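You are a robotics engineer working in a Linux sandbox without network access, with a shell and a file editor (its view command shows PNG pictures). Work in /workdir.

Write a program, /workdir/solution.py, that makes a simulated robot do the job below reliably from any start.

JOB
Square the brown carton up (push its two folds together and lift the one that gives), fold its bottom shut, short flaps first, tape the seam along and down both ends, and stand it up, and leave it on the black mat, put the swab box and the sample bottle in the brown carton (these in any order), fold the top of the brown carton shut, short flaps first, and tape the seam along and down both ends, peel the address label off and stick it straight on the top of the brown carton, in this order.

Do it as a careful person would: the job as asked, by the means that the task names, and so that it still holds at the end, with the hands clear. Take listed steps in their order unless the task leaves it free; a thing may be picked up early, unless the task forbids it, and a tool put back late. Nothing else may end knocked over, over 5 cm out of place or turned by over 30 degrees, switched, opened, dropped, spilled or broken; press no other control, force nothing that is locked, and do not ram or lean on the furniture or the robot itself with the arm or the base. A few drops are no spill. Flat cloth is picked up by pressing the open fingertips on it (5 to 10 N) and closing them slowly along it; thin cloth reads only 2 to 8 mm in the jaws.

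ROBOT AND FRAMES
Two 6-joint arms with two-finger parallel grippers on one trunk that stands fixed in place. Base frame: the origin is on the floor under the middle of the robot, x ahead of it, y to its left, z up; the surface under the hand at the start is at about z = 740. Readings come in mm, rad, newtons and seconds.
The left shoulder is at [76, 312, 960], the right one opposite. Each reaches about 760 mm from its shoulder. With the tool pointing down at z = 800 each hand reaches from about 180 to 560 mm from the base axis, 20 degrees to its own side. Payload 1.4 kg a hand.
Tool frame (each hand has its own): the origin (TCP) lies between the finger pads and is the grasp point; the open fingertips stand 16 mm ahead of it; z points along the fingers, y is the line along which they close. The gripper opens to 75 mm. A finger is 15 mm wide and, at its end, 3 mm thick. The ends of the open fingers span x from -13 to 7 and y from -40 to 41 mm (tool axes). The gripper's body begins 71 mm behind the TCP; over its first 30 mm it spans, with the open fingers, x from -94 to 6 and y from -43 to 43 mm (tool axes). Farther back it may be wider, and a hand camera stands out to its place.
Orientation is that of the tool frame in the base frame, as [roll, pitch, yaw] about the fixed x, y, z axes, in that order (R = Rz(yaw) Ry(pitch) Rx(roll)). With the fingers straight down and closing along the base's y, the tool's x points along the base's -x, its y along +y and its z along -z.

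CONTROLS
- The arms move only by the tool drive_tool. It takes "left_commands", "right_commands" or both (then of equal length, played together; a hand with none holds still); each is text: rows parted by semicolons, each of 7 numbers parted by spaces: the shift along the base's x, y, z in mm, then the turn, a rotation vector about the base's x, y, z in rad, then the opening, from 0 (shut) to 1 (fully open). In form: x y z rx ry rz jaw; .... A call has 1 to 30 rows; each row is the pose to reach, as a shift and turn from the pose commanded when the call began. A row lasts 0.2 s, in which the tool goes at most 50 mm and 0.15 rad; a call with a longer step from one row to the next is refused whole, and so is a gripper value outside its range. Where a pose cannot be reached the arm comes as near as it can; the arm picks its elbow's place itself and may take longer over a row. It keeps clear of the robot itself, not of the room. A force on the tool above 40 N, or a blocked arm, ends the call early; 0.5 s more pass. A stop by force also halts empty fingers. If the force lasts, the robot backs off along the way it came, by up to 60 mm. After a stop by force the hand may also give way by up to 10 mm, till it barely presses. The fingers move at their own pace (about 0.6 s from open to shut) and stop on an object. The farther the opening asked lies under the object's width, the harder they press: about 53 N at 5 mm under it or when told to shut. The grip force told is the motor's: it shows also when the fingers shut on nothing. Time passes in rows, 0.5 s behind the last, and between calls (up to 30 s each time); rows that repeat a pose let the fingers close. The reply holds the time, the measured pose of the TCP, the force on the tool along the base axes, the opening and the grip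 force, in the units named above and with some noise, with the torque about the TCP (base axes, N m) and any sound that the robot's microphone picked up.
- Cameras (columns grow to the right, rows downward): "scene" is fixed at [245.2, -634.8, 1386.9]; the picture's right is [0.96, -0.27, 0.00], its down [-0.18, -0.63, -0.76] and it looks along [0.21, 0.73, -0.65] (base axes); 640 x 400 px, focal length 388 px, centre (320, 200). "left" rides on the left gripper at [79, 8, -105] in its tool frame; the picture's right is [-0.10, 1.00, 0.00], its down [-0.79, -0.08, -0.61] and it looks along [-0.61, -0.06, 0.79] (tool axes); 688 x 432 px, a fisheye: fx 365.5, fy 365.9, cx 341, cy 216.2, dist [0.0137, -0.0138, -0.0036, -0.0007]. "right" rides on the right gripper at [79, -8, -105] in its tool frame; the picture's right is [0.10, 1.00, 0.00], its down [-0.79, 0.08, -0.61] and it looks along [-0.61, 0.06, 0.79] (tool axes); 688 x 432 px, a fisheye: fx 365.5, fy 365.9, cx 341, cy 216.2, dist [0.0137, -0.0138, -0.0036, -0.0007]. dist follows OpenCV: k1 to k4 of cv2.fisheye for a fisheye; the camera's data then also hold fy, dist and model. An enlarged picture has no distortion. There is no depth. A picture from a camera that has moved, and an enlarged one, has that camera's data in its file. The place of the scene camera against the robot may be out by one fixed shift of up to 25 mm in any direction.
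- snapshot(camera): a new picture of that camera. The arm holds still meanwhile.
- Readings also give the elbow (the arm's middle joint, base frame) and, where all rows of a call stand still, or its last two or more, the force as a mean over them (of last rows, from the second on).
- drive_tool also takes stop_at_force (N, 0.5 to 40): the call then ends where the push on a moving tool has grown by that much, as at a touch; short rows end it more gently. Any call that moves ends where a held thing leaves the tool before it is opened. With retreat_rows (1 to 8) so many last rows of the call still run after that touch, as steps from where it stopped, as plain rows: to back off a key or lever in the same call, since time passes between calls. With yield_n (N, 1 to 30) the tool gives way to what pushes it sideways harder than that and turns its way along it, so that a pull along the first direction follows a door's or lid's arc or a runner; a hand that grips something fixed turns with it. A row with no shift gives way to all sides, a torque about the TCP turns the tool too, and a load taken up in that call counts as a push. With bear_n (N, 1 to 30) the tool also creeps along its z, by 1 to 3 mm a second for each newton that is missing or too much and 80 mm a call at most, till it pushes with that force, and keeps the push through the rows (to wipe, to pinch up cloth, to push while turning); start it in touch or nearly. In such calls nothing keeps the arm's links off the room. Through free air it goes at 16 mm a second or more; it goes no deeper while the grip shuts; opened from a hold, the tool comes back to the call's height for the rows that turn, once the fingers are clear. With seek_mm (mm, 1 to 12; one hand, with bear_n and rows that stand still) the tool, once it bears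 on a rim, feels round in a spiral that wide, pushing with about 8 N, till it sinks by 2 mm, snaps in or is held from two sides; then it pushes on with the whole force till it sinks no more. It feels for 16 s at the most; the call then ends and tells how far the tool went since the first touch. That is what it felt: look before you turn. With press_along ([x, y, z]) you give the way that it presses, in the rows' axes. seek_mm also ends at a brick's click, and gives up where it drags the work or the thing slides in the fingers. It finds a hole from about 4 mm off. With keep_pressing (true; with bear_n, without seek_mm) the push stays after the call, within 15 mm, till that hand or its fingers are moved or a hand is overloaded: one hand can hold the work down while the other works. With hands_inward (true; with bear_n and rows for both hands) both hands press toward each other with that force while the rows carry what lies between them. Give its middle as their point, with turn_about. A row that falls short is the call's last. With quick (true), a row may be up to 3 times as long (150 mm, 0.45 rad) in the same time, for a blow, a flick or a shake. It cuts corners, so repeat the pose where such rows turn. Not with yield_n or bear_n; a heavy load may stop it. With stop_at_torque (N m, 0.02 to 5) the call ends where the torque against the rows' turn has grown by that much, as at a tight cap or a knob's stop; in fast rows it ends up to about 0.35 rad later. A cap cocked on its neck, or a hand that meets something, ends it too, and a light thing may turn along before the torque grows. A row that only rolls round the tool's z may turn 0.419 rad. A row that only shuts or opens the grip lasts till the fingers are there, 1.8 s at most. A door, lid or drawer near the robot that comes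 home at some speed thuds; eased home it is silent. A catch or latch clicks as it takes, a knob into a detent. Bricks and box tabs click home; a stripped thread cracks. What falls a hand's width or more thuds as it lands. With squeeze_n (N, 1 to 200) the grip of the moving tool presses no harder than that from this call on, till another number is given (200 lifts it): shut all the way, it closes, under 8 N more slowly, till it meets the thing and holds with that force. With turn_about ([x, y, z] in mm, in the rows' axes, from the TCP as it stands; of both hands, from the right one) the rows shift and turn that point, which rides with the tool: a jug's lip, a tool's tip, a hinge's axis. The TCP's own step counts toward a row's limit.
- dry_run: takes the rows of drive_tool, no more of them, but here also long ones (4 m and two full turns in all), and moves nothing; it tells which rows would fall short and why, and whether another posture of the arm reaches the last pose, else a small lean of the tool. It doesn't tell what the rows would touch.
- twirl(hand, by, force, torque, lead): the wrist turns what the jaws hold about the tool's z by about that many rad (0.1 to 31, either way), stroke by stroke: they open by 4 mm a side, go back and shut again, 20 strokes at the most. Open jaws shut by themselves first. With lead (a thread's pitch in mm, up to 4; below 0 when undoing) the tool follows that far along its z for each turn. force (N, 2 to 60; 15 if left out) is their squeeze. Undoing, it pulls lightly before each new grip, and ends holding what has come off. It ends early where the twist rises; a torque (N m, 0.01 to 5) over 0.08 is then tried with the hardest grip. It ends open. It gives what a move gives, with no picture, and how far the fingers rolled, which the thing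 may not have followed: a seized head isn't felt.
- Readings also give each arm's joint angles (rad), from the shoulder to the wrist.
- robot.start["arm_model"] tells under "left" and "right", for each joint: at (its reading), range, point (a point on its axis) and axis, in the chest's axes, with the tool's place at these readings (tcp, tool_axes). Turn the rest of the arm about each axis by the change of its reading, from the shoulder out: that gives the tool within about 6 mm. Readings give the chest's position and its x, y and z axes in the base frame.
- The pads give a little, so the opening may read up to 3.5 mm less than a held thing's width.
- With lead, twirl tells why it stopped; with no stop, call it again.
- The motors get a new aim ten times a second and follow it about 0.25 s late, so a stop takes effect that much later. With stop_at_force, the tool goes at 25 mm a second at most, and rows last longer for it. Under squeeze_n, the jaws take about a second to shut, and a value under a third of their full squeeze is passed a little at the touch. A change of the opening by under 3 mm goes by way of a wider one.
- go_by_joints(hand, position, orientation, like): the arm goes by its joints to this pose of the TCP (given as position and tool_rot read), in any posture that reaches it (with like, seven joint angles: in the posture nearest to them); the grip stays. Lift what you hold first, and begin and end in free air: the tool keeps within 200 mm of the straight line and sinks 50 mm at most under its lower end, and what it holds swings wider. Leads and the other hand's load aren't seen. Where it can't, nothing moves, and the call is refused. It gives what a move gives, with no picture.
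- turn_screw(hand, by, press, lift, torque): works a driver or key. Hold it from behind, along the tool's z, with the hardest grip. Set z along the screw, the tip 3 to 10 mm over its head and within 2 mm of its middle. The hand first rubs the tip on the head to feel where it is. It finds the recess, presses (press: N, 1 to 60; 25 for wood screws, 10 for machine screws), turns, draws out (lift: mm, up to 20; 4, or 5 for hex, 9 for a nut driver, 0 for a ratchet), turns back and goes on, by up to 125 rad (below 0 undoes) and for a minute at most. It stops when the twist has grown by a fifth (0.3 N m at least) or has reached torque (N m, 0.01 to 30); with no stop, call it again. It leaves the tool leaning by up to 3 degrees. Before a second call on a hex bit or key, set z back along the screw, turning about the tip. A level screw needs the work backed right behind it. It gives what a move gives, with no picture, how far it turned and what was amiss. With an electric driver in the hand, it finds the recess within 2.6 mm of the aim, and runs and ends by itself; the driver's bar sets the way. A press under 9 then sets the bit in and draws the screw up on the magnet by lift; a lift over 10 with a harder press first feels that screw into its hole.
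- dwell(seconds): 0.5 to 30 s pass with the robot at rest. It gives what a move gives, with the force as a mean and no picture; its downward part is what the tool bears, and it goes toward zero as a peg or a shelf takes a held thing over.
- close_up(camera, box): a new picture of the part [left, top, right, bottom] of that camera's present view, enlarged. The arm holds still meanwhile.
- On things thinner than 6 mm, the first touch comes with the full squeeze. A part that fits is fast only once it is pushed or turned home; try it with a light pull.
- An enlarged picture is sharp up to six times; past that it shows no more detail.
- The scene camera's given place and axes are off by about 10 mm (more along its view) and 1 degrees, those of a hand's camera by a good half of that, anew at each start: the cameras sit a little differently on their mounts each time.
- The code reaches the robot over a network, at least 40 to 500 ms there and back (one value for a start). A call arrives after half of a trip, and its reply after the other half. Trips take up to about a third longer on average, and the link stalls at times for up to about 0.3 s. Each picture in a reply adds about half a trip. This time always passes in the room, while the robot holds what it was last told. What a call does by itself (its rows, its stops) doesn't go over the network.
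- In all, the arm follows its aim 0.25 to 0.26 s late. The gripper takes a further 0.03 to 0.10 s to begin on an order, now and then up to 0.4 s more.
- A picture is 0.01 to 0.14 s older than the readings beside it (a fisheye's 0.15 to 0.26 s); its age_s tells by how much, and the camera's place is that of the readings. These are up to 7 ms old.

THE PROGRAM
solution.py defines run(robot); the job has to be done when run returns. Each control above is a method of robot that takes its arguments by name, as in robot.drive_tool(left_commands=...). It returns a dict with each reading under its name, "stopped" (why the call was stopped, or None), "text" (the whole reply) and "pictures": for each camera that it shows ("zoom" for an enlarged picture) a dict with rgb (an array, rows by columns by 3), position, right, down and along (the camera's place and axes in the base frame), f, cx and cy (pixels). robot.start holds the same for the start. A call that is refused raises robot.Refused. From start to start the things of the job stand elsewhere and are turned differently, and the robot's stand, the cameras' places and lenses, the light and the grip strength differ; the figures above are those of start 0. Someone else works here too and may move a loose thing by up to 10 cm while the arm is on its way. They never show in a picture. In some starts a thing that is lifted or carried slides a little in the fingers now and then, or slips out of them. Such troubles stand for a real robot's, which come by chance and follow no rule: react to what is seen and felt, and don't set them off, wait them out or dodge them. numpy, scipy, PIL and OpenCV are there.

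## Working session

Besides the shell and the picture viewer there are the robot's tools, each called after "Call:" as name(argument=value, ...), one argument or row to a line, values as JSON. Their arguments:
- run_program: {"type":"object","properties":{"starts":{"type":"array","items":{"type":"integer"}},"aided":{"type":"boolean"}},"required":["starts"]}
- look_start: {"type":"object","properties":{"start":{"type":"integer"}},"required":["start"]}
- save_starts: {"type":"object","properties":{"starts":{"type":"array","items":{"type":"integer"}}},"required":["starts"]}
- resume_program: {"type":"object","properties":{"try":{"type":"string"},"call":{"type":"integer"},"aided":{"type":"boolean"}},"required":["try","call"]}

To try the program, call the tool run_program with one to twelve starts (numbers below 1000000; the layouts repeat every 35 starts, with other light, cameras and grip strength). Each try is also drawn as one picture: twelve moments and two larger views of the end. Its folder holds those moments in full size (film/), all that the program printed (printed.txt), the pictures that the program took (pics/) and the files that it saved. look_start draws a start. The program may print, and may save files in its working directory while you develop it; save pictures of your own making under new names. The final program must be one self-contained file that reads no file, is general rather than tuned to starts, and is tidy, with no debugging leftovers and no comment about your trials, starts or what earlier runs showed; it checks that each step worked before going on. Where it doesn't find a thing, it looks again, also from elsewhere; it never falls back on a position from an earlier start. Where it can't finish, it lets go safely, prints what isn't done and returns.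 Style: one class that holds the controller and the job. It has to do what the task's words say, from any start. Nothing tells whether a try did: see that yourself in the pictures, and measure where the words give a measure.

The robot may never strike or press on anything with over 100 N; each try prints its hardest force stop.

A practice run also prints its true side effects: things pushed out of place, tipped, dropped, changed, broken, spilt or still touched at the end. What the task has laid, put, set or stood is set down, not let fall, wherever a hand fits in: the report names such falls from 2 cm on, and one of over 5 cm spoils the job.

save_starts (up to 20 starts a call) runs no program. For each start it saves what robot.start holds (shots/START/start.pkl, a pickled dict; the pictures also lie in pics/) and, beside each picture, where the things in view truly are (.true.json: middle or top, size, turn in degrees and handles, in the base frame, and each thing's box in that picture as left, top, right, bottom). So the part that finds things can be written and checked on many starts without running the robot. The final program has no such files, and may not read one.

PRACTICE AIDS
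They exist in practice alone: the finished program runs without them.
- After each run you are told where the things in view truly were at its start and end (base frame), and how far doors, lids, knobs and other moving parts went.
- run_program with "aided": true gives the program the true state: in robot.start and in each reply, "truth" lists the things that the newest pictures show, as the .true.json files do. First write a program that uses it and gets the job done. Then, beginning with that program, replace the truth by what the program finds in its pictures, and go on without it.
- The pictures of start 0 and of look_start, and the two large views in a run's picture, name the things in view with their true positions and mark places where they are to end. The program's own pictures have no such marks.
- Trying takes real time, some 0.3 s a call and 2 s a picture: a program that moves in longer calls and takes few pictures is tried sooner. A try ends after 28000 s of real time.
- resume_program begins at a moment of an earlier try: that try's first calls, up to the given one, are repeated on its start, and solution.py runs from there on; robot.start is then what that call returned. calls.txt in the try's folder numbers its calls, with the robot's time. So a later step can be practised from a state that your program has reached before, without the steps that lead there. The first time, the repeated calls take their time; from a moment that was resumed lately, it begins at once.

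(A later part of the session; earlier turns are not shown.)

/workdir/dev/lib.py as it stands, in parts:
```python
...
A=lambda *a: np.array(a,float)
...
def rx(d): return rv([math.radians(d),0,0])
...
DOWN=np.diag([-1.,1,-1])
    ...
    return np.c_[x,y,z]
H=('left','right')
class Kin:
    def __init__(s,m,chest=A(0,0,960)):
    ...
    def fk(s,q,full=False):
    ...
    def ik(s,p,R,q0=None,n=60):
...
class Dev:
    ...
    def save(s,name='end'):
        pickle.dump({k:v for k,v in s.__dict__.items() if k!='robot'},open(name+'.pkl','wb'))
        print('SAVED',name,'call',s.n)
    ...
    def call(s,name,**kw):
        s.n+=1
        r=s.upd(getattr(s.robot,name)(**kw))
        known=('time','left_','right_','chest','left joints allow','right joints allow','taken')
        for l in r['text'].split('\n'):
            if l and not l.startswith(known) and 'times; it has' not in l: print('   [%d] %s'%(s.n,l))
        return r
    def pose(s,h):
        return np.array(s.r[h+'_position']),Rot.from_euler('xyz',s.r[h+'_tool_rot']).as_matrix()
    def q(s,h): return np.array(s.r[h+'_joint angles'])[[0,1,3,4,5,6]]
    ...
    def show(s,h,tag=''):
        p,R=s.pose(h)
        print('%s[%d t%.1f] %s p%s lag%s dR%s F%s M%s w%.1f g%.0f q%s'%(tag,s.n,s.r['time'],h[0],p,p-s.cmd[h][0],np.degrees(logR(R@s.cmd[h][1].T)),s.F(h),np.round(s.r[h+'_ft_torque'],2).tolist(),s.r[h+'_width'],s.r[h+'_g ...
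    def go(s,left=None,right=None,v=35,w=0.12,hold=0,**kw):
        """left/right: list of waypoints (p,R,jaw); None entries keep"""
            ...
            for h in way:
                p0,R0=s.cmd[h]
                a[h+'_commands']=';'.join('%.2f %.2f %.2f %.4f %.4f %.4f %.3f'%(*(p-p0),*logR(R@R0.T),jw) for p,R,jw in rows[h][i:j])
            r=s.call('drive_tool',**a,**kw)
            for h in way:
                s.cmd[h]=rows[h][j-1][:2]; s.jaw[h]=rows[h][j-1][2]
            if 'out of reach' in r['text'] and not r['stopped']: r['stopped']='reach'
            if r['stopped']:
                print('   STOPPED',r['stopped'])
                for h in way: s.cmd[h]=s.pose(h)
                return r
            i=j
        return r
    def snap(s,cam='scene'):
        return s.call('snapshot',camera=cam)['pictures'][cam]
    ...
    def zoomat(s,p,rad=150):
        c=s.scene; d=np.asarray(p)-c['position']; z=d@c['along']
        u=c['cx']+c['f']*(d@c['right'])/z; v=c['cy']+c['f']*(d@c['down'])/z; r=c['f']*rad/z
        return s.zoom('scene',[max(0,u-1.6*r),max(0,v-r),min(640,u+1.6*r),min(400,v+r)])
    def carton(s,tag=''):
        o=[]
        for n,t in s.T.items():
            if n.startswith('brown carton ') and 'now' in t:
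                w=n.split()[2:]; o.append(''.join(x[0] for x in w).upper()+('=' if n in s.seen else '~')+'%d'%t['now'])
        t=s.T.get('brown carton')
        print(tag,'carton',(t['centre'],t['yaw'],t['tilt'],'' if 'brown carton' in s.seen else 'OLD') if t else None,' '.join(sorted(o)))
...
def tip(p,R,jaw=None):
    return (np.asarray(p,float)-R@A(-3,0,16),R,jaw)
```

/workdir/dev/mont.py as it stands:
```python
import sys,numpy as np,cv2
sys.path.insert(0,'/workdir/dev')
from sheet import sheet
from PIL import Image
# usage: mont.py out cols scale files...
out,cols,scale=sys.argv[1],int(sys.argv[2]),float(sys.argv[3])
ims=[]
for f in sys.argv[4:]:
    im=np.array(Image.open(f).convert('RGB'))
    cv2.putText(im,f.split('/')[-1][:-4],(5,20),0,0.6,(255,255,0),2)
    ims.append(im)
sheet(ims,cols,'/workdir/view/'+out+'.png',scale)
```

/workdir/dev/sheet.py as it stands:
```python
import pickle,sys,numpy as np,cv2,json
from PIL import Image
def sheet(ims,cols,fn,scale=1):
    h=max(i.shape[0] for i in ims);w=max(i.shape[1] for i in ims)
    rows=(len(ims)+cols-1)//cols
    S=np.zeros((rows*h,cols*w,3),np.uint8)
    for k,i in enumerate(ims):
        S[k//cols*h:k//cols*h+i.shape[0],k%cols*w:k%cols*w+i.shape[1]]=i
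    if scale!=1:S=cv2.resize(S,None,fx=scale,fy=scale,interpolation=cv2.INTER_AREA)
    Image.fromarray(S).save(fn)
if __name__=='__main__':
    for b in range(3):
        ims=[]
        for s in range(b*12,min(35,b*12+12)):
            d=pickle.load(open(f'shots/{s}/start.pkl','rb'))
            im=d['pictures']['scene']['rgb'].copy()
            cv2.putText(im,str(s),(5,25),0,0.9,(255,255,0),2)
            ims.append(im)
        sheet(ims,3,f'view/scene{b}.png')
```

```bash
cd /workdir; head -16 runs/006_start3/printed.txt | cut -c1-200; python3 dev/mont.py a 2 1 runs/006_start3/pics/00[12]_zoom.png  runs/006_start3/pics/*zoom.png 2>/dev/null || python3 dev/mont.py a 2 1 $(ls runs/006_start3/pics/*zoom.png | head -2)
```

```text
   [2] stopped in row 14 (left hand): the force on the tool changed by as much as was asked; the commanded pose now lies on the row's line, as far along as the tool got
   STOPPED stopped in row 14 (left hand): the force on the tool changed by as much as was asked; the commanded pose now lies on the row's line, as far along as the tool got
[2 t5.8] l p[376.3 193.1 758.2] lag[0. 0. 0.] dR[0. 0. 0.] F[2.2 0.  1.4] M[0.06, 0.02, 0.0] w0.2 g40 q[0.22, 0.66, 1.9, 0.54, 1.4, 0.22]
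   [3] stopped in row 9 (right hand): the force on the tool changed by as much as was asked; the commanded pose now lies on the row's line, as far along as the tool got
   STOPPED stopped in row 9 (right hand): the force on the tool changed by as much as was asked; the commanded pose now lies on the row's line, as far along as the tool got
[3 t8.3] r p[ 376.2 -198.7  778.7] lag[0. 0. 0.] dR[0. 0. 0.] F[ 1.2  0.7 -2.1] M[0.06, -0.01, 0.01] w0.2 g40 q[-0.02, 0.69, 1.94, 0.52, 0.87, -0.02]
744.5322507631778 768.5143866279777
[5 t10.8] l p[376.1 174.5 760.5] lag[-0.9 -0.3  0.2] dR[ 0.1 -0.1 -0.3] F[0.3 0.5 1.5] M[-0.01, 0.06, -0.03] w0.2 g40 q[0.26, 0.66, 1.88, 0.55, 1.4, 0.26]
[5 t10.8] r p[ 376.9 -183.6  780. ] lag[-0.1 -1.3 -0.8] dR[-0.4 -0.1  0.2] F[ 2.4 -0.9 -0.7] M[0.05, -0.01, 0.0] w0.2 g41 q[0.03, 0.68, 1.94, 0.5, 0.88, 0.03]
 carton ([380.0, 70.0, 744.0], -90.0, 0, '') BBF~0 BTF~0 BW=178 FBF=0 FTF=0 LBF=0 LTF=0 LW=2 RBF=0 RTF=0 RW=2
[7 t12.7] l p[376.1 174.6 760.6] lag[-0.9 -0.2  0.3] dR[ 0.1 -0.1 -0.3] F[-1.3  1.4  1.4] M[-0.01, -0.01, -0.02] w0.2 g41 q[0.26, 0.66, 1.88, 0.55, 1.4, 0.26]
[7 t12.7] r p[ 377.5 -170.6  780.1] lag[ 0.5 -0.3 -0.7] dR[-0.3 -0.1  0.2] F[ 0.6 -0.5 -0.1] M[0.04, 0.06, 0.05] w0.2 g40 q[0.06, 0.68, 1.95, 0.46, 0.88, 0.08]
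 carton ([380.0, 70.0, 744.0], -90.0, 0, '') BBF=0 BTF~0 BW=178 FBF=0 FTF~0 LBF=0 LTF=0 LW=2 RBF=0 RTF=0 RW=2
[8 t13.8] l p[376.1 174.5 760.6] lag[-0.9 -0.3  0.3] dR[ 0.1 -0.1 -0.3] F[-0.9 -0.4  0.5] M[-0.01, -0.01, 0.01] w0.2 g41 q[0.26, 0.66, 1.88, 0.55, 1.4, 0.26]
[8 t13.8] r p[ 377.6 -165.5  790.7] lag[ 0.6 -0.4 -1. ] dR[-0.3 -0.2  0.2] F[ 1.7 -1.1 -1.8] M[0.04, -0.02, 0.02] w0.2 g40 q[0.08, 0.65, 1.95, 0.48, 0.88, 0.1]
 carton ([380.0, 70.0, 744.0], -90.0, 0, '') BBF=0 BTF=0 BW=178 FBF=0 FTF~0 LBF=0 LTF=0 LW=2 RBF=0 RTF=0 RW=2
```

View /workdir/view/a.png

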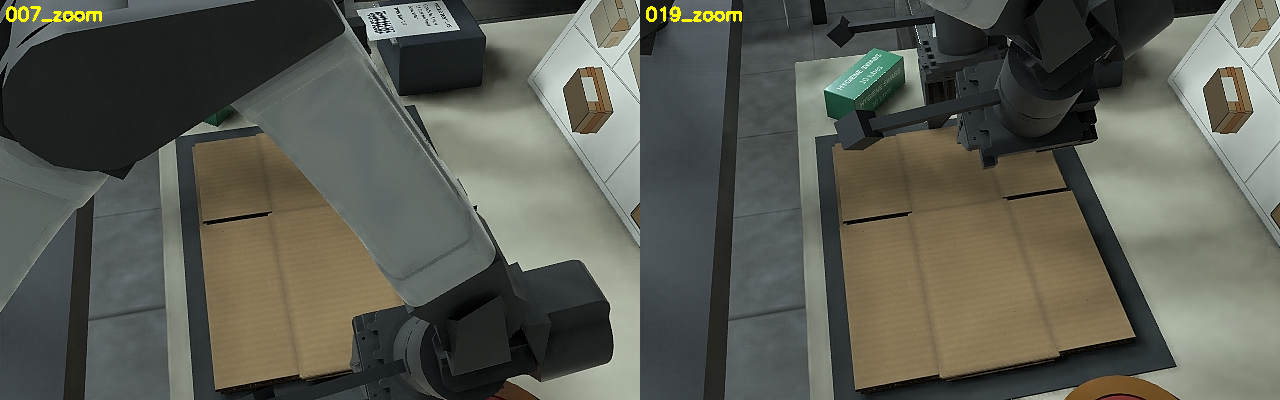

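```bash
cd /workdir; cat >> dev/lib.py <<'E'
def tolog():
    import sys
    sys.stdout=open('log.txt','w',buffering=1)
E
sed -i "s/print('   STOPPED',r\['stopped'\])/pass/; s/print('   \[%d\] %s'%(s.n,l))/print('   [%d] %s'%(s.n,l.split('; the commanded pose now')[0][:230]))/" dev/lib.py
cat > last <<'E'
#!/bin/bash
# show log of last run; montage of its pictures in view/a.png
R=$(ls -d /workdir/runs/* | sort -V | tail -1); echo $R
cat $R/log.txt | cut -c1-${W:-200} | tail -${N:-90}
P=$(ls $R/pics/*.png 2>/dev/null| grep -v '/000_' | tail -${K:-9})
[ -n "$P" ] && python3 /workdir/dev/mont.py a ${C:-3} ${S:-0.8} $P
exit 0
E
chmod +x last
cat > solution.py <<'E'
import sys; sys.path.insert(0,'/workdir/dev')
from lib import *
def run(robot):
    tolog()
    d=Dev(robot)
    RL=rx(-10)@DOWN; RR=rx(20)@DOWN
    d.go(left=tip((380,190,800),RL,0),right=tip((380,-180,800),RR,0))
    d.go(left=tip((380,190,730),RL,0),v=5,stop_at_force=5); d.show('left')
    d.go(right=tip((380,-180,730),RR,0),v=5,stop_at_force=5); d.show('right')
    zl=(d.pose('left')[0]+d.pose('left')[1]@A(-3,0,16))[2]+2; zr=(d.pose('right')[0]+d.pose('right')[1]@A(-3,0,16))[2]+2
    print(zl,zr)
    d.go(left=tip((380,190,zl),RL,0),right=tip((380,-180,zr),RR,0));
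    d.go(left=tip((380,172,zl),RL,0),right=tip((380,-172,zr),RR,0),v=5); d.show('left');d.show('right');d.carton()
    d.go(right=tip((380,-165,zr),RR,0),v=3); d.show('left');d.show('right');d.carton()
    for a in [5,10,20,40,60,80,90]:
        r=130
        d.go(right=tip((380,-30-r*math.cos(math.radians(a))-3*math.sin(math.radians(a)),zr+(r-15*a/90)*math.sin(math.radians(a))),rx(20+min(a,40))@DOWN,0),v=10); d.show('right');d.carton()
    d.zoomat(A(380,0,780),200)
    d.save('held')
    p=d.cmd['right'][0]
    d.go(right=(p+A(0,-60,10),),v=10); d.carton()
    for i in range(3):
        d.call('dwell',seconds=5); d.carton()
    d.zoomat(A(380,0,780),200)
    d.save()
E
```

```text
(no output)
```

Call:
run_program(
  starts=[3],
  aided=true,
)

```text
start 3: the program ran to its end; ended at 43 s after 19 calls; force stops 0; side effects: lab carton right is still touched; lab carton left is still touched; picture: runs/007_start3/film.png
truly, at the start (base frame, mm): brown carton middle [380.0, 70.0, 744.0], turned -90.0 degrees; black mat top [385.0, 0.0, 742.0], turned -90.0 degrees; swab box middle [307.0, 259.0, 760.0], turned 50.0 degrees; brown carton inside top [335.0, 70.0, 815.0], turned -90.0 degrees; sample bottle middle [425.0, 329.0, 777.0], turned 29.0 degrees; address label middle [540.0, 275.0, 815.0], turned -90.0 degrees; brown carton back bottom flap middle [294.0, -70.0, 753.0], turned to 0.0 degrees (shut 90.0, open 0.0); brown carton front bottom flap middle [294.0, 70.0, 744.0], turned to 0.0 degrees (shut 90.0, open 0.0); brown carton right bottom flap middle [298.0, -100.0, 746.0], turned to -0.0 degrees (shut 90.0, open 0.0); brown carton left bottom flap middle [298.0, 100.0, 750.0], turned to 0.0 degrees (shut 90.0, open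 0.0); brown carton back wall middle [380.0, -70.0, 753.0], turned to 178.0 degrees (shut 90.0, open 0.0); brown carton right wall middle [380.0, -100.0, 746.0], turned to 2.0 degrees (shut 90.0, open 0.0); brown carton left wall middle [380.0, 100.0, 750.0], turned to 2.0 degrees (shut 90.0, open 0.0); brown carton back top flap middle [466.0, -70.0, 753.0], turned to 0.0 degrees (shut 90.0, open 0.0); brown carton left top flap middle [462.0, 100.0, 750.0], turned to 0.0 degrees (shut 90.0, open 0.0); brown carton right top flap middle [462.0, -100.0, 746.0], turned to -0.0 degrees (shut 90.0, open 0.0)
truly, at the end (base frame, mm): brown carton middle [382.0, 83.0, 791.0], turned -89.0 degrees; black mat top [385.0, 0.0, 742.0], turned -90.0 degrees; swab box middle [307.0, 259.0, 760.0], turned 50.0 degrees; brown carton inside top [336.0, 116.0, 854.0], turned -89.0 degrees; sample bottle middle [425.0, 329.0, 777.0], turned 29.0 degrees; address label middle [540.0, 275.0, 815.0], turned -90.0 degrees; brown carton right wall middle [385.0, -66.0, 873.0], turned to 2.0 degrees (shut 90.0, open 0.0); brown carton left wall middle [381.0, 113.0, 782.0], turned to 2.1 degrees (shut 90.0, open 0.0); brown carton back wall middle [385.0, -36.0, 865.0], turned to 178.0 degrees (shut 90.0, open 0.0); brown carton right bottom flap middle [303.0, -68.0, 873.0], turned to -0.0 degrees (shut 90.0, open 0.0); brown carton right top flap middle [468.0, -63.0, 873.0], turned to 0.0 degrees (shut 90.0, open 0.0); brown carton back bottom flap middle [298.0, -38.0, 865.0], turned to 0.0 degrees (shut 90.0, open 0.0); brown carton left bottom flap middle [298.0, 111.0, 782.0], turned to 0.0 degrees (shut 90.0, open 0.0); brown carton left top flap middle [463.0, 115.0, 782.0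], turned to 0.0 degrees (shut 90.0, open 0.0); brown carton back top flap middle [471.0, -34.0, 865.0], turned to 0.0 degrees (shut 90.0, open 0.0); brown carton front bottom flap middle [295.0, 81.0, 791.0], turned to -0.0 degrees (shut 90.0, open 0.0)
truly, parts that move: brown carton back bottom flap turns from 90 (shut) to 0 (open) degrees: 0 at the start, 0 to 0 on the way, 0 at the end; brown carton front bottom flap turns from 90 (shut) to 0 (open) degrees: 0 at the start, 0 to 0 on the way, -0 at the end; brown carton right bottom flap turns from 90 (shut) to 0 (open) degrees: -0 at the start, -0 to -0 on the way, -0 at the end; brown carton left bottom flap turns from 90 (shut) to 0 (open) degrees: 0 at the start, 0 to 0 on the way, 0 at the end; brown carton back wall turns from 90 (shut) to 0 (open) degrees: 178 at the start, 178 to 178 on the way, 178 at the end; brown carton right wall turns from 90 (shut) to 0 (open) degrees: 2 at the start, 2 to 2 on the way, 2 at the end; brown carton left wall turns from 90 (shut) to 0 (open) degrees: 2 at the start, 2 to 2.1 on the way, 2.1 at the end; brown carton back top flap turns from 90 (shut) to 0 (open) degrees: 0 at the start, 0 to 0 on the way, 0 at the end
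```

```bash
cd /workdir; ./last
```

```text
/workdir/runs/007_start3
   [2] stopped in row 14 (left hand): the force on the tool changed by as much as was asked
[2 t5.8] l p[376.6 193.  758.1] lag[0. 0. 0.] dR[0. 0. 0.] F[0.9 0.3 2.1] M[0.05, 0.01, 0.0] w0.2 g40 q[0.21, 0.66, 1.9, 0.55, 1.4, 0.22]
   [3] stopped in row 13 (right hand): the force on the tool changed by as much as was asked
[3 t9.2] r p[ 376.1 -185.2  758.7] lag[0. 0. 0.] dR[0. 0. 0.] F[ 2.3  0.2 -0.1] M[0.01, 0.06, -0.01] w0.2 g41 q[0.16, 0.66, 1.94, 0.48, 1.22, 0.17]
744.4313680134256 745.6783413721479
[5 t11.7] l p[376.1 174.9 760.5] lag[-0.9  0.1  0.3] dR[-0.2  0.2 -0.2] F[-4.9  0.5  1.9] M[0.0, -0.02, -0.01] w0.2 g41 q[0.26, 0.67, 1.88, 0.55, 1.4, 0.26]
[5 t11.7] r p[ 377.5 -177.9  761.2] lag[ 0.5 -0.4  0.5] dR[ 0.2 -0.1  0.1] F[-1.  -0.5  0.3] M[0.05, 0.0, 0.03] w0.2 g41 q[0.18, 0.66, 1.92, 0.49, 1.22, 0.19]
 carton ([380.0, 70.0, 744.0], -90.0, 0, '') BBF=0 BTF~0 BW=178 FBF=0 FTF~0 LBF=0 LTF=0 LW=2 RBF=0 RTF=0 RW=2
[6 t13.0] l p[377.  175.3 760.8] lag[0.  0.5 0.6] dR[ 0.1  0.1 -0.2] F[-1.5  0.5  0.8] M[-0.02, 0.0, 0.01] w0.2 g41 q[0.26, 0.67, 1.88, 0.56, 1.4, 0.26]
[6 t13.0] r p[ 377.9 -173.7  760.2] lag[ 0.9 -3.2 -0.5] dR[-0.9 -0.3  0.3] F[-1.8 -1.2  2.1] M[0.02, -0.06, -0.01] w0.2 g41 q[0.2, 0.66, 1.92, 0.48, 1.24, 0.2]
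 carton ([380.0, 71.0, 744.0], -90.0, 0, '') BBF=0 BTF~0 BW=178 FBF=0 FTF~0 LBF=0 LTF=0 LW=2 RBF=0 RTF=0 RW=2
[7 t14.2] r p[ 377.  -172.9  768.6] lag[ 0.  -6.4 -2.8] dR[-2.3 -0.2 -0.1] F[ 1.2 -0.7 -1.4] M[-0.05, 0.02, -0.01] w0.2 g40 q[0.17, 0.64, 1.93, 0.49, 1.18, 0.19]
 carton ([380.0, 72.0, 746.0], -90.0, 1, '') BBF=0 BTF~0 BW=178 FBF=0 FTF~0 LBF=0 LTF=0 LW=2 RBF=0 RTF=0 RW=2
[8 t15.3] r p[ 376.7 -172.9  778.4] lag[-0.3 -6.4 -3.4] dR[-2.  -0.5 -0.1] F[ 2.7 -2.  -1.1] M[-0.07, -0.01, -0.03] w0.2 g41 q[0.14, 0.63, 1.95, 0.49, 1.09, 0.16]
 carton ([380.0, 73.0, 749.0], -90.0, 3, '') BBF=0 BTF~0 BW=178 FBF=0 FTF~0 LBF=0 LTF=0 LW=2 RBF=0 RTF=0 RW=2
[9 t16.4] r p[ 377.2 -172.6  795.3] lag[ 0.2 -9.1 -6. ] dR[-3.  -0.3  0. ] F[ 1.  -3.  -0.8] M[-0.13, -0.01, -0.05] w0.2 g41 q[0.08, 0.62, 1.95, 0.51, 0.93, 0.1]
 carton ([380.0, 74.0, 754.0], -90.0, 6, '') BBF~0 BTF~0 BW=178 FBF=0 FTF=0 LBF=0 LTF=0 LW=2 RBF=0 RTF=0 RW=2
[10 t18.0] r p[ 378.4 -148.6  830.2] lag[ 1.4 -3.2 -2.8] dR[-1.6 -0.6 -0.2] F[ 0.4 -2.5  0.7] M[-0.08, 0.0, -0.04] w0.2 g40 q[0.03, 0.65, 1.96, 0.48, 0.55, 0.06]
 carton ([379.0, 82.0, 770.0], -90.0, 15, '') BBF=0 BTF=0 BW=178 FBF=0 FTF~0 LBF=0 LTF=0 LW=2 RBF=0 RTF=0 RW=2
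[11 t19.7] r p[ 378.6 -113.5  855.3] lag[ 1.6 -2.  -2.3] dR[-0.8 -0.1 -0.3] F[ 1.2 -0.9 -2.2] M[0.02, -0.05, 0.0] w0.2 g40 q[0.12, 0.57, 1.98, 0.39, 0.55, 0.24]
 carton ([381.0, 83.0, 784.0], -89.0, 24, '') BBF=0 BTF=0 BW=178 FBF=0 FTF~0 LBF=0 LTF=0 LW=2 RBF=0 RTF=0 RW=2
[12 t21.5] r p[377.5 -72.7 868.9] lag[ 0.5 -3.3  0.3] dR[-0.1  0.4 -0.2] F[-0.5 -6.3  2.1] M[0.13, 0.02, 0.03] w0.2 g41 q[0.23, 0.53, 2.0, 0.24, 0.57, 0.44]
 carton ([382.0, 90.0, 795.0], -88.0, 31, '') BBF=0 BTF=0 BW=178 FBF=0 FTF~0 LBF=0 LTF=0 LW=2 RBF=0 RTF=0 RW=2
[13 t22.8] r p[375.2 -49.5 878.1] lag[-1.8 -2.6  9.4] dR[2.2 1.2 0.5] F[  1.9 -13.8   8.9] M[0.27, -0.04, 0.04] w0.2 g41 q[0.28, 0.53, 1.99, 0.16, 0.55, 0.54]
 carton ([381.0, 106.0, 798.0], -88.0, 33, '') BBF=0 BTF=0 BW=178 FBF=0 FTF~0 LBF=0 LTF=0 LW=2 RBF=0 RTF=0 RW=2
SAVED held call 14
 carton ([382.0, 83.0, 791.0], -89.0, 28, '') BBF=0 BTF=0 BW=178 FBF=0 FTF~0 LBF=0 LTF=0 LW=2 RBF=0 RTF=0 RW=2
 carton ([382.0, 83.0, 791.0], -89.0, 28, '') BBF=0 BTF=0 BW=178 FBF=0 FTF~0 LBF=0 LTF=0 LW=2 RBF=0 RTF=0 RW=2
 carton ([382.0, 83.0, 791.0], -89.0, 28, '') BBF=0 BTF=0 BW=178 FBF=0 FTF~0 LBF=0 LTF=0 LW=2 RBF=0 RTF=0 RW=2
 carton ([382.0, 83.0, 791.0], -89.0, 28, '') BBF=0 BTF=0 BW=178 FBF=0 FTF~0 LBF=0 LTF=0 LW=2 RBF=0 RTF=0 RW=2
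SAVED end call 19
```

View /workdir/view/a.png

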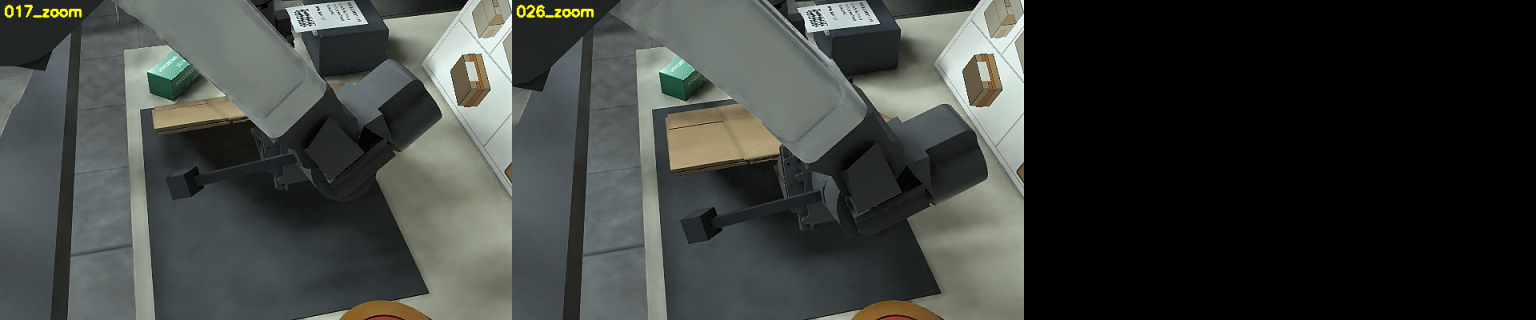

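```bash
cd /workdir; cat > solution.py <<'E'
import sys; sys.path.insert(0,'/workdir/dev')
from lib import *
def run(robot):
    tolog()
    d=Dev(robot)
    RL=rx(-15)@DOWN; RR=rx(20)@DOWN
    zl=744.5;zr=745
    d.go(left=tip((380,190,800),RL,0),right=tip((380,-180,800),RR,0))
    d.go(left=tip((380,190,zl),RL,0),right=tip((380,-180,zr),RR,0),v=15)
    d.go(left=tip((380,160,zl),RL,0),right=tip((380,-160,zr),RR,0),v=5); d.show('left');d.show('right');d.carton()
    d.go(right=tip((380,-155,zr+25),RR,0),v=5); d.show('left');d.show('right');d.carton()
    for k in range(1,9):
        d.go(left=tip((380,160-5*k,zl),rx(-2*k)@RL,0),right=tip((380,-155+5*k,zr+25),rx(2*k)@RR,0),v=3); d.show('left');d.show('right');d.carton()
        if d.T['brown carton left wall']['now']>10: break
    d.zoomat(A(380,0,780),200)
    d.save('held')
E
```

```text
(no output)
```

Call:
run_program(
  starts=[3],
  aided=true,
)

```text
start 3: the program ran to its end; ended at 20 s after 13 calls; force stops 2, the hardest at 42 N; side effects: lab carton is still touched; lab carton right is still touched; picture: runs/008_start3/film.png
truly, at the start (base frame, mm): brown carton middle [380.0, 70.0, 744.0], turned -90.0 degrees; black mat top [385.0, 0.0, 742.0], turned -90.0 degrees; swab box middle [307.0, 259.0, 760.0], turned 50.0 degrees; brown carton inside top [335.0, 70.0, 815.0], turned -90.0 degrees; sample bottle middle [425.0, 329.0, 777.0], turned 29.0 degrees; address label middle [540.0, 275.0, 815.0], turned -90.0 degrees; brown carton back bottom flap middle [294.0, -70.0, 753.0], turned to 0.0 degrees (shut 90.0, open 0.0); brown carton front bottom flap middle [294.0, 70.0, 744.0], turned to 0.0 degrees (shut 90.0, open 0.0); brown carton right bottom flap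 middle [298.0, -100.0, 746.0], turned to -0.0 degrees (shut 90.0, open 0.0); brown carton left bottom flap middle [298.0, 100.0, 750.0], turned to 0.0 degrees (shut 90.0, open 0.0); brown carton back wall middle [380.0, -70.0, 753.0], turned to 178.0 degrees (shut 90.0, open 0.0); brown carton right wall middle [380.0, -100.0, 746.0], turned to 2.0 degrees (shut 90.0, open 0.0); brown carton left wall middle [380.0, 100.0, 750.0], turned to 2.0 degrees (shut 90.0, open 0.0); brown carton back top flap middle [466.0, -70.0, 753.0], turned to 0.0 degrees (shut 90.0, open 0.0); brown carton left top flap middle [462.0, 100.0, 750.0], turned to 0.0 degrees (shut 90.0, open 0.0); brown carton right top flap middle [462.0, -100.0, 746.0], turned to -0.0 degrees (shut 90.0, open 0.0)
truly, at the end (base frame, mm): brown carton middle [380.0, 68.0, 744.0], turned -90.0 degrees; black mat top [385.0, 0.0, 742.0], turned -90.0 degrees; swab box middle [307.0, 259.0, 760.0], turned 50.0 degrees; brown carton inside top [335.0, 68.0, 815.0], turned -90.0 degrees; sample bottle middle [425.0, 329.0, 777.0], turned 29.0 degrees; address label middle [540.0, 275.0, 815.0], turned -90.0 degrees; brown carton left wall middle [380.0, 98.0, 750.0], turned to 2.0 degrees (shut 90.0, open 0.0); brown carton right wall middle [380.0, -102.0, 746.0], turned to 2.0 degrees (shut 90.0, open 0.0); brown carton back wall middle [380.0, -72.0, 753.0], turned to 178.0 degrees (shut 90.0, open 0.0); brown carton right bottom flap middle [298.0, -102.0, 746.0], turned to -0.0 degrees (shut 90.0, open 0.0); brown carton left bottom flap middle [297.0, 98.0, 750.0], turned to 0.0 degrees (shut 90.0, open 0.0); brown carton left top flap middle [462.0, 98.0, 750.0], turned to 0.0 degrees (shut 90.0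, open 0.0); red tape gun middle [414.0, -296.0, 769.0], turned 10.0 degrees; brown carton back bottom flap middle [294.0, -72.0, 753.0], turned to 0.0 degrees (shut 90.0, open 0.0); brown carton front bottom flap middle [293.0, 68.0, 744.0], turned to 0.0 degrees (shut 90.0, open 0.0); brown carton front top flap middle [466.0, 68.0, 744.0], turned to 0.0 degrees (shut 90.0, open 0.0)
truly, parts that move: brown carton back bottom flap turns from 90 (shut) to 0 (open) degrees: 0 at the start, 0 to 0 on the way, 0 at the end; brown carton front bottom flap turns from 90 (shut) to 0 (open) degrees: 0 at the start, 0 to 0 on the way, 0 at the end; brown carton right bottom flap turns from 90 (shut) to 0 (open) degrees: -0 at the start, -0 to -0 on the way, -0 at the end; brown carton left bottom flap turns from 90 (shut) to 0 (open) degrees: 0 at the start, 0 to 0 on the way, 0 at the end; brown carton back wall turns from 90 (shut) to 0 (open) degrees: 178 at the start, 178 to 178 on the way, 178 at the end; brown carton right wall turns from 90 (shut) to 0 (open) degrees: 2 at the start, 2 to 2 on the way, 2 at the end; brown carton left wall turns from 90 (shut) to 0 (open) degrees: 2 at the start, 2 to 2 on the way, 2 at the end; brown carton back top flap turns from 90 (shut) to 0 (open) degrees: 0 at the start, 0 to 0 on the way, 0 at the end
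```

```bash
cd /workdir; ./last
```

```text
/workdir/runs/008_start3
[3 t5.8] l p[376.3 173.8 759. ] lag[-0.7  9.7 -1. ] dR[ 2.7  0.2 -0.6] F[-1.5  5.2  3.6] M[-0.04, -0.01, -0.02] w0.2 g41 q[0.25, 0.67, 1.89, 0.53, 1.36, 0.24]
[3 t5.8] r p[ 375.5 -173.1  758.9] lag[-1.5 -7.6 -1.1] dR[-1.6 -0.1  0.4] F[-2.7 -5.1  4.2] M[0.05, -0.05, -0.01] w0.2 g40 q[0.21, 0.66, 1.92, 0.48, 1.26, 0.21]
 carton ([380.0, 71.0, 744.0], -90.0, 0, '') BBF=0 BTF~0 BW=178 FBF=0 LBF=0 LTF=0 LW=2 RBF=0 RTF=0 RW=2
[4 t7.7] l p[376.2 173.9 758.9] lag[-0.8  9.8 -1.1] dR[ 2.8  0.2 -0.7] F[-1.6  5.   3.3] M[0.02, -0.04, -0.03] w0.2 g41 q[0.25, 0.67, 1.89, 0.53, 1.36, 0.24]
[4 t7.7] r p[ 375.4 -171.8  780.8] lag[ -1.6 -11.3  -4.2] dR[-3.1 -0.   0.8] F[ 0.4 -5.5 -0.9] M[-0.03, -0.08, -0.03] w0.2 g41 q[0.22, 0.61, 1.9, 0.57, 1.28, 0.22]
 carton ([380.0, 71.0, 750.0], -90.0, 4, '') BBF=0 BTF~0 BW=178 FBF=0 LBF=0 LTF=0 LW=2 RBF=0 RTF=0 RW=2
[5 t8.8] l p[375.8 174.  758.2] lag[-1.2 14.3 -1.6] dR[ 4.1 -0.2 -0.5] F[3.  5.9 4.7] M[0.15, -0.04, -0.03] w0.2 g41 q[0.24, 0.67, 1.9, 0.52, 1.35, 0.24]
[5 t8.8] r p[ 375.  -171.8  779.7] lag[ -2.  -15.8  -5.1] dR[-5.  -0.1  0.7] F[ 1.4 -5.9  0.7] M[-0.1, 0.01, -0.07] w0.2 g40 q[0.22, 0.61, 1.91, 0.56, 1.28, 0.22]
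 carton ([380.0, 71.0, 750.0], -90.0, 3, '') BBF=0 BTF~0 BW=178 FBF=0 LBF=0 LTF=0 LW=2 RBF=0 RTF=0 RW=2
[6 t10.0] l p[375.6 173.6 758.1] lag[-1.4 18.4 -1.5] dR[ 5.5 -0.2 -0.8] F[2.7 8.1 6.3] M[0.14, -0.03, -0.01] w0.2 g41 q[0.24, 0.67, 1.9, 0.52, 1.34, 0.23]
[6 t10.0] r p[ 374.7 -171.6  778. ] lag[ -2.3 -20.1  -6.6] dR[-6.1  0.1  0.4] F[ 1.7 -7.2 -0.1] M[-0.11, 0.06, -0.01] w0.2 g41 q[0.21, 0.62, 1.91, 0.55, 1.26, 0.22]
 carton ([380.0, 71.0, 749.0], -90.0, 3, '') BBF=0 BTF~0 BW=178 FBF=0 LBF=0 LTF=0 LW=2 RBF=0 RTF=0 RW=2
[7 t11.1] l p[375.1 173.  757.7] lag[-1.9 22.3 -1.7] dR[ 6.6 -0.4 -0.8] F[ 4.1 10.3 11. ] M[0.15, -0.02, 0.0] w0.2 g41 q[0.24, 0.66, 1.91, 0.5, 1.33, 0.23]
[7 t11.1] r p[ 373.6 -171.2  775.8] lag[ -3.4 -24.2  -8.6] dR[-7.4 -0.   0.3] F[-2.7 -8.6  1.4] M[-0.21, 0.01, -0.1] w0.2 g40 q[0.21, 0.62, 1.92, 0.53, 1.25, 0.22]
 carton ([379.0, 71.0, 748.0], -90.0, 3, '') BBF=0 BTF~0 BW=178 FBF=0 LBF=0 LTF=0 LW=2 RBF=0 RTF=0 RW=2
[8 t12.3] l p[374.9 172.6 757.4] lag[-2.1 26.3 -1.8] dR[ 7.8 -0.2 -1.1] F[ 1.7 14.2 14.7] M[0.16, -0.07, -0.06] w0.2 g40 q[0.23, 0.67, 1.91, 0.5, 1.31, 0.22]
[8 t12.3] r p[ 373.5 -170.9  774.5] lag[ -3.5 -28.4  -9.6] dR[-8.8 -0.1  0.4] F[  1.3 -10.7   1.2] M[-0.15, 0.06, -0.05] w0.2 g40 q[0.21, 0.62, 1.93, 0.52, 1.24, 0.21]
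 carton ([379.0, 71.0, 748.0], -90.0, 2, '') BBF=0 BTF~0 BW=178 FBF=0 LBF=0 LTF=0 LW=2 RBF=0 RTF=0 RW=2
[9 t13.4] l p[374.7 172.4 756.8] lag[-2.3 30.6 -2.2] dR[ 9.  -0.1 -0.8] F[ 2.8 16.2 23. ] M[0.29, -0.03, -0.06] w0.2 g40 q[0.22, 0.67, 1.92, 0.5, 1.3, 0.22]
[9 t13.4] r p[ 373.6 -170.7  771.6] lag[ -3.4 -32.7 -12.3] dR[-10.   -0.    0.5] F[ -0.7 -11.6   2.4] M[-0.31, 0.03, -0.14] w0.2 g40 q[0.2, 0.63, 1.93, 0.51, 1.23, 0.2]
 carton ([379.0, 71.0, 747.0], -90.0, 2, '') BBF=0 BTF~0 BW=178 FBF=0 LBF=0 LTF=0 LW=2 RBF=0 RTF=0 RW=2
[10 t14.6] l p[374.5 172.1 756.5] lag[-2.5 34.8 -2.3] dR[10.  -0.2 -0.7] F[ 3.  19.7 27.6] M[0.28, 0.03, -0.09] w0.2 g40 q[0.22, 0.67, 1.92, 0.48, 1.28, 0.22]
[10 t14.6] r p[ 372.5 -170.   768. ] lag[ -4.5 -36.5 -15.6] dR[-11.6  -0.5   0.6] F[ -2.9 -16.3  -0.4] M[-0.2, 0.01, -0.07] w0.2 g40 q[0.2, 0.63, 1.94, 0.49, 1.22, 0.2]
 carton ([379.0, 71.0, 746.0], -90.0, 1, '') BBF=0 BTF~0 BW=178 FBF=0 LBF=0 LTF=0 LW=2 RBF=0 RTF=0 RW=2
   [11] stops so far: 1, the hardest at 42 N
   [11] stopped in row 2 (left hand): the force on the tool passed its limit at 42 N (the readings are from after the stop); the commanded pose is now the measured one
[11 t15.8] l p[374.7 174.2 757.6] lag[0. 0. 0.] dR[0. 0. 0.] F[0.  1.8 5.7] M[0.04, 0.05, 0.03] w0.2 g0 q[0.21, 0.67, 1.92, 0.5, 1.28, 0.2]
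[11 t15.8] r p[ 371.1 -178.9  762.6] lag[0. 0. 0.] dR[0. 0. 0.] F[-0.3 -0.9 -0.7] M[-0.03, 0.0, 0.02] w0.2 g40 q[0.19, 0.64, 1.94, 0.5, 1.26, 0.18]
 carton ([379.0, 66.0, 744.0], -90.0, 0, '') BBF=0 BTF~0 BW=178 FBF=0 LBF=0 LTF=0 LW=2 RBF=0 RTF=0 RW=2
   [12] stops so far: 2, the hardest at 42 N
   [12] stopped in row 17 (left hand): the force on the tool passed its limit at 42 N (the readings are from after the stop); the commanded pose is now the measured one
[12 t19.9] l p[374.6 174.3 757.5] lag[0. 0. 0.] dR[0. 0. 0.] F[1.2 2.5 9.5] M[0.11, 0.06, -0.05] w0.2 g0 q[0.2, 0.67, 1.92, 0.49, 1.26, 0.2]
[12 t19.9] r p[ 371.4 -177.9  761.3] lag[0. 0. 0.] dR[0. 0. 0.] F[-2.1 -0.7  0.7] M[-0.06, 0.01, 0.05] w0.2 g41 q[0.19, 0.65, 1.95, 0.48, 1.25, 0.18]
 carton ([380.0, 68.0, 744.0], -90.0, 0, '') BBF=0 BTF~0 BW=178 FBF=0 LBF=0 LTF=0 LW=2 RBF=0 RTF=0 RW=2
SAVED held call 13
```

```bash
cd /workdir; python3 - <<'E'
s=open('dev/lib.py').read()
s=s.replace("""        p,R=s.pose(h)
        print(""","""        p,R=s.pose(h)
        with open('data.pkl','ab') as f: pickle.dump((h,s.cmd[h],s.q(h),s.F(h),np.array(s.r[h+'_ft_torque']),s.kin[h],(p,R)),f)
        print(""")
s=s.replace("""    def snap(s,""","""    def push(s,h,way,F,M=(0,0,0)):
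        '''command that holds pose way while exerting F'''
        p,R,j=way; k=s.kin[h]; q,e=k.ik(p,R,s.q(h)); pp,RR,P,X=k.fk(q,True)
        tau=np.cross(X,(pp-P)/1000)@np.asarray(F,float)+X@np.asarray(M,float)
        p2,R2=k.fk(q+tau/KP)
        return (p+p2-pp,R2@RR.T@R,j)
    def snap(s,""")
s=s.replace("H=('left','right')","H=('left','right')\nKP=A(80,80,80,10,10,10)")
open('dev/lib.py','w').write(s)
E
cat > solution.py <<'E'
import sys; sys.path.insert(0,'/workdir/dev')
from lib import *
def run(robot):
    tolog()
    d=Dev(robot)
    RL=rx(-18)@DOWN; RR=rx(18)@DOWN
    zl=744.5;zr=745
    d.go(left=tip((380,190,800),RL,0),right=tip((380,-180,800),RR,0))
    d.go(left=tip((380,190,zl),RL,0),right=tip((380,-180,zr),RR,0),v=15)
    for F in [3,8,13,18,23,28,33]:
        d.go(left=d.push('left',tip((380,170,zl),RL,0),(0,-F,0)),right=d.push('right',tip((380,-169,zr),RR,0),(0,F,0)),v=4,hold=2); d.show('left');d.show('right');d.carton()
        if d.T['brown carton left wall']['now']>10: break
        if F==23: d.save('f23');d.zoomat(A(380,-170,760),60)
    for dz in [5,10,20,30]:
        d.go(right=d.push('right',tip((380,-169,zr+dz),RR,0),(0,F,0)),v=4,hold=2); d.show('left');d.show('right');d.carton()
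        if d.T['brown carton left wall']['now']>10: break
    d.zoomat(A(380,0,780),200)
    d.save('held')
E
cat > dev/fitk.py <<'E'
import sys; sys.path.insert(0,'/workdir/dev')
from lib import *
import glob
D=[]
for fn in sys.argv[1:]:
    f=open(fn,'rb')
    while 1:
        try: h,c,q,F,M,k,(p,R)=pickle.load(f)
        except EOFError: break
        qc,e=k.ik(*c,q,200); qm,_=k.ik(p,R,q,200); pp,RR,P,X=k.fk(q,True)
        tau=np.cross(X,(pp-P)/1000)@F+X@M
        D.append((qm-qc,tau))
dq=np.array([d[0] for d in D]);t=np.array([d[1] for d in D])
for i in range(6):
    k=dq[:,i]@t[:,i]/(dq[:,i]@dq[:,i]); print(i+1,'k %.1f'%k,'rms tau %.2f res %.2f'%(t[:,i].std(),(t[:,i]-k*dq[:,i]).std()))
E
```

```text
(no output)
```

Call:
run_program(
  starts=[3],
  aided=true,
)

```text
start 3: the program ran to its end; ended at 42 s after 16 calls; force stops 0; side effects: none; picture: runs/009_start3/film.png
truly, at the start (base frame, mm): brown carton middle [380.0, 70.0, 744.0], turned -90.0 degrees; black mat top [385.0, 0.0, 742.0], turned -90.0 degrees; swab box middle [307.0, 259.0, 760.0], turned 50.0 degrees; brown carton inside top [335.0, 70.0, 815.0], turned -90.0 degrees; sample bottle middle [425.0, 329.0, 777.0], turned 29.0 degrees; address label middle [540.0, 275.0, 815.0], turned -90.0 degrees; brown carton back bottom flap middle [294.0, -70.0, 753.0], turned to 0.0 degrees (shut 90.0, open 0.0); brown carton front bottom flap middle [294.0, 70.0, 744.0], turned to 0.0 degrees (shut 90.0, open 0.0); brown carton right bottom flap middle [298.0, -100.0, 746.0], turned to -0.0 degrees (shut 90.0, open 0.0); brown carton left bottom flap middle [298.0, 100.0, 750.0], turned to 0.0 degrees (shut 90.0, open 0.0); brown carton back wall middle [380.0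, -70.0, 753.0], turned to 178.0 degrees (shut 90.0, open 0.0); brown carton right wall middle [380.0, -100.0, 746.0], turned to 2.0 degrees (shut 90.0, open 0.0); brown carton left wall middle [380.0, 100.0, 750.0], turned to 2.0 degrees (shut 90.0, open 0.0); brown carton back top flap middle [466.0, -70.0, 753.0], turned to 0.0 degrees (shut 90.0, open 0.0); brown carton left top flap middle [462.0, 100.0, 750.0], turned to 0.0 degrees (shut 90.0, open 0.0); brown carton right top flap middle [462.0, -100.0, 746.0], turned to -0.0 degrees (shut 90.0, open 0.0)
truly, at the end (base frame, mm): brown carton middle [361.0, 88.0, 744.0], turned -85.0 degrees; black mat top [385.0, 0.0, 742.0], turned -90.0 degrees; swab box middle [307.0, 259.0, 760.0], turned 50.0 degrees; brown carton inside top [316.0, 84.0, 815.0], turned -85.0 degrees; sample bottle middle [425.0, 329.0, 777.0], turned 29.0 degrees; address label middle [540.0, 275.0, 815.0], turned -90.0 degrees; brown carton left wall middle [358.0, 118.0, 750.0], turned to 2.0 degrees (shut 90.0, open 0.0); brown carton left bottom flap middle [276.0, 111.0, 750.0], turned to 0.0 degrees (shut 90.0, open 0.0); brown carton back wall middle [373.0, -52.0, 753.0], turned to 178.0 degrees (shut 90.0, open 0.0); brown carton left top flap middle [440.0, 125.0, 750.0], turned to -0.0 degrees (shut 90.0, open 0.0); brown carton right wall middle [375.0, -82.0, 746.0], turned to 2.0 degrees (shut 90.0, open 0.0); brown carton front bottom flap middle [275.0, 80.0, 744.0], turned to 0.1 degrees (shut 90.0, open 0.0); brown carton front top flap middle [447.0, 95.0, 744.0], turned to 0.4 degrees (shut 90.0, open 0.0); brown carton back top flap middle [459.0, -44.0, 753.0], turned to 0.0 degrees (shut 90.0, open 0.0); brown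 carton back bottom flap middle [287.0, -59.0, 753.0], turned to 0.0 degrees (shut 90.0, open 0.0); brown carton right top flap middle [457.0, -75.0, 746.0], turned to 0.4 degrees (shut 90.0, open 0.0)
truly, parts that move: brown carton back bottom flap turns from 90 (shut) to 0 (open) degrees: 0 at the start, 0 to 0 on the way, 0 at the end; brown carton front bottom flap turns from 90 (shut) to 0 (open) degrees: 0 at the start, 0 to 0.1 on the way, 0.1 at the end; brown carton right bottom flap turns from 90 (shut) to 0 (open) degrees: -0 at the start, -0 to 0.1 on the way, 0.1 at the end; brown carton left bottom flap turns from 90 (shut) to 0 (open) degrees: 0 at the start, 0 to 0 on the way, 0 at the end; brown carton back wall turns from 90 (shut) to 0 (open) degrees: 178 at the start, 178 to 178 on the way, 178 at the end; brown carton right wall turns from 90 (shut) to 0 (open) degrees: 2 at the start, 2 to 2 on the way, 2 at the end; brown carton left wall turns from 90 (shut) to 0 (open) degrees: 2 at the start, 2 to 2 on the way, 2 at the end; brown carton back top flap turns from 90 (shut) to 0 (open) degrees: 0 at the start, 0 to 0 on the way, 0 at the end
```

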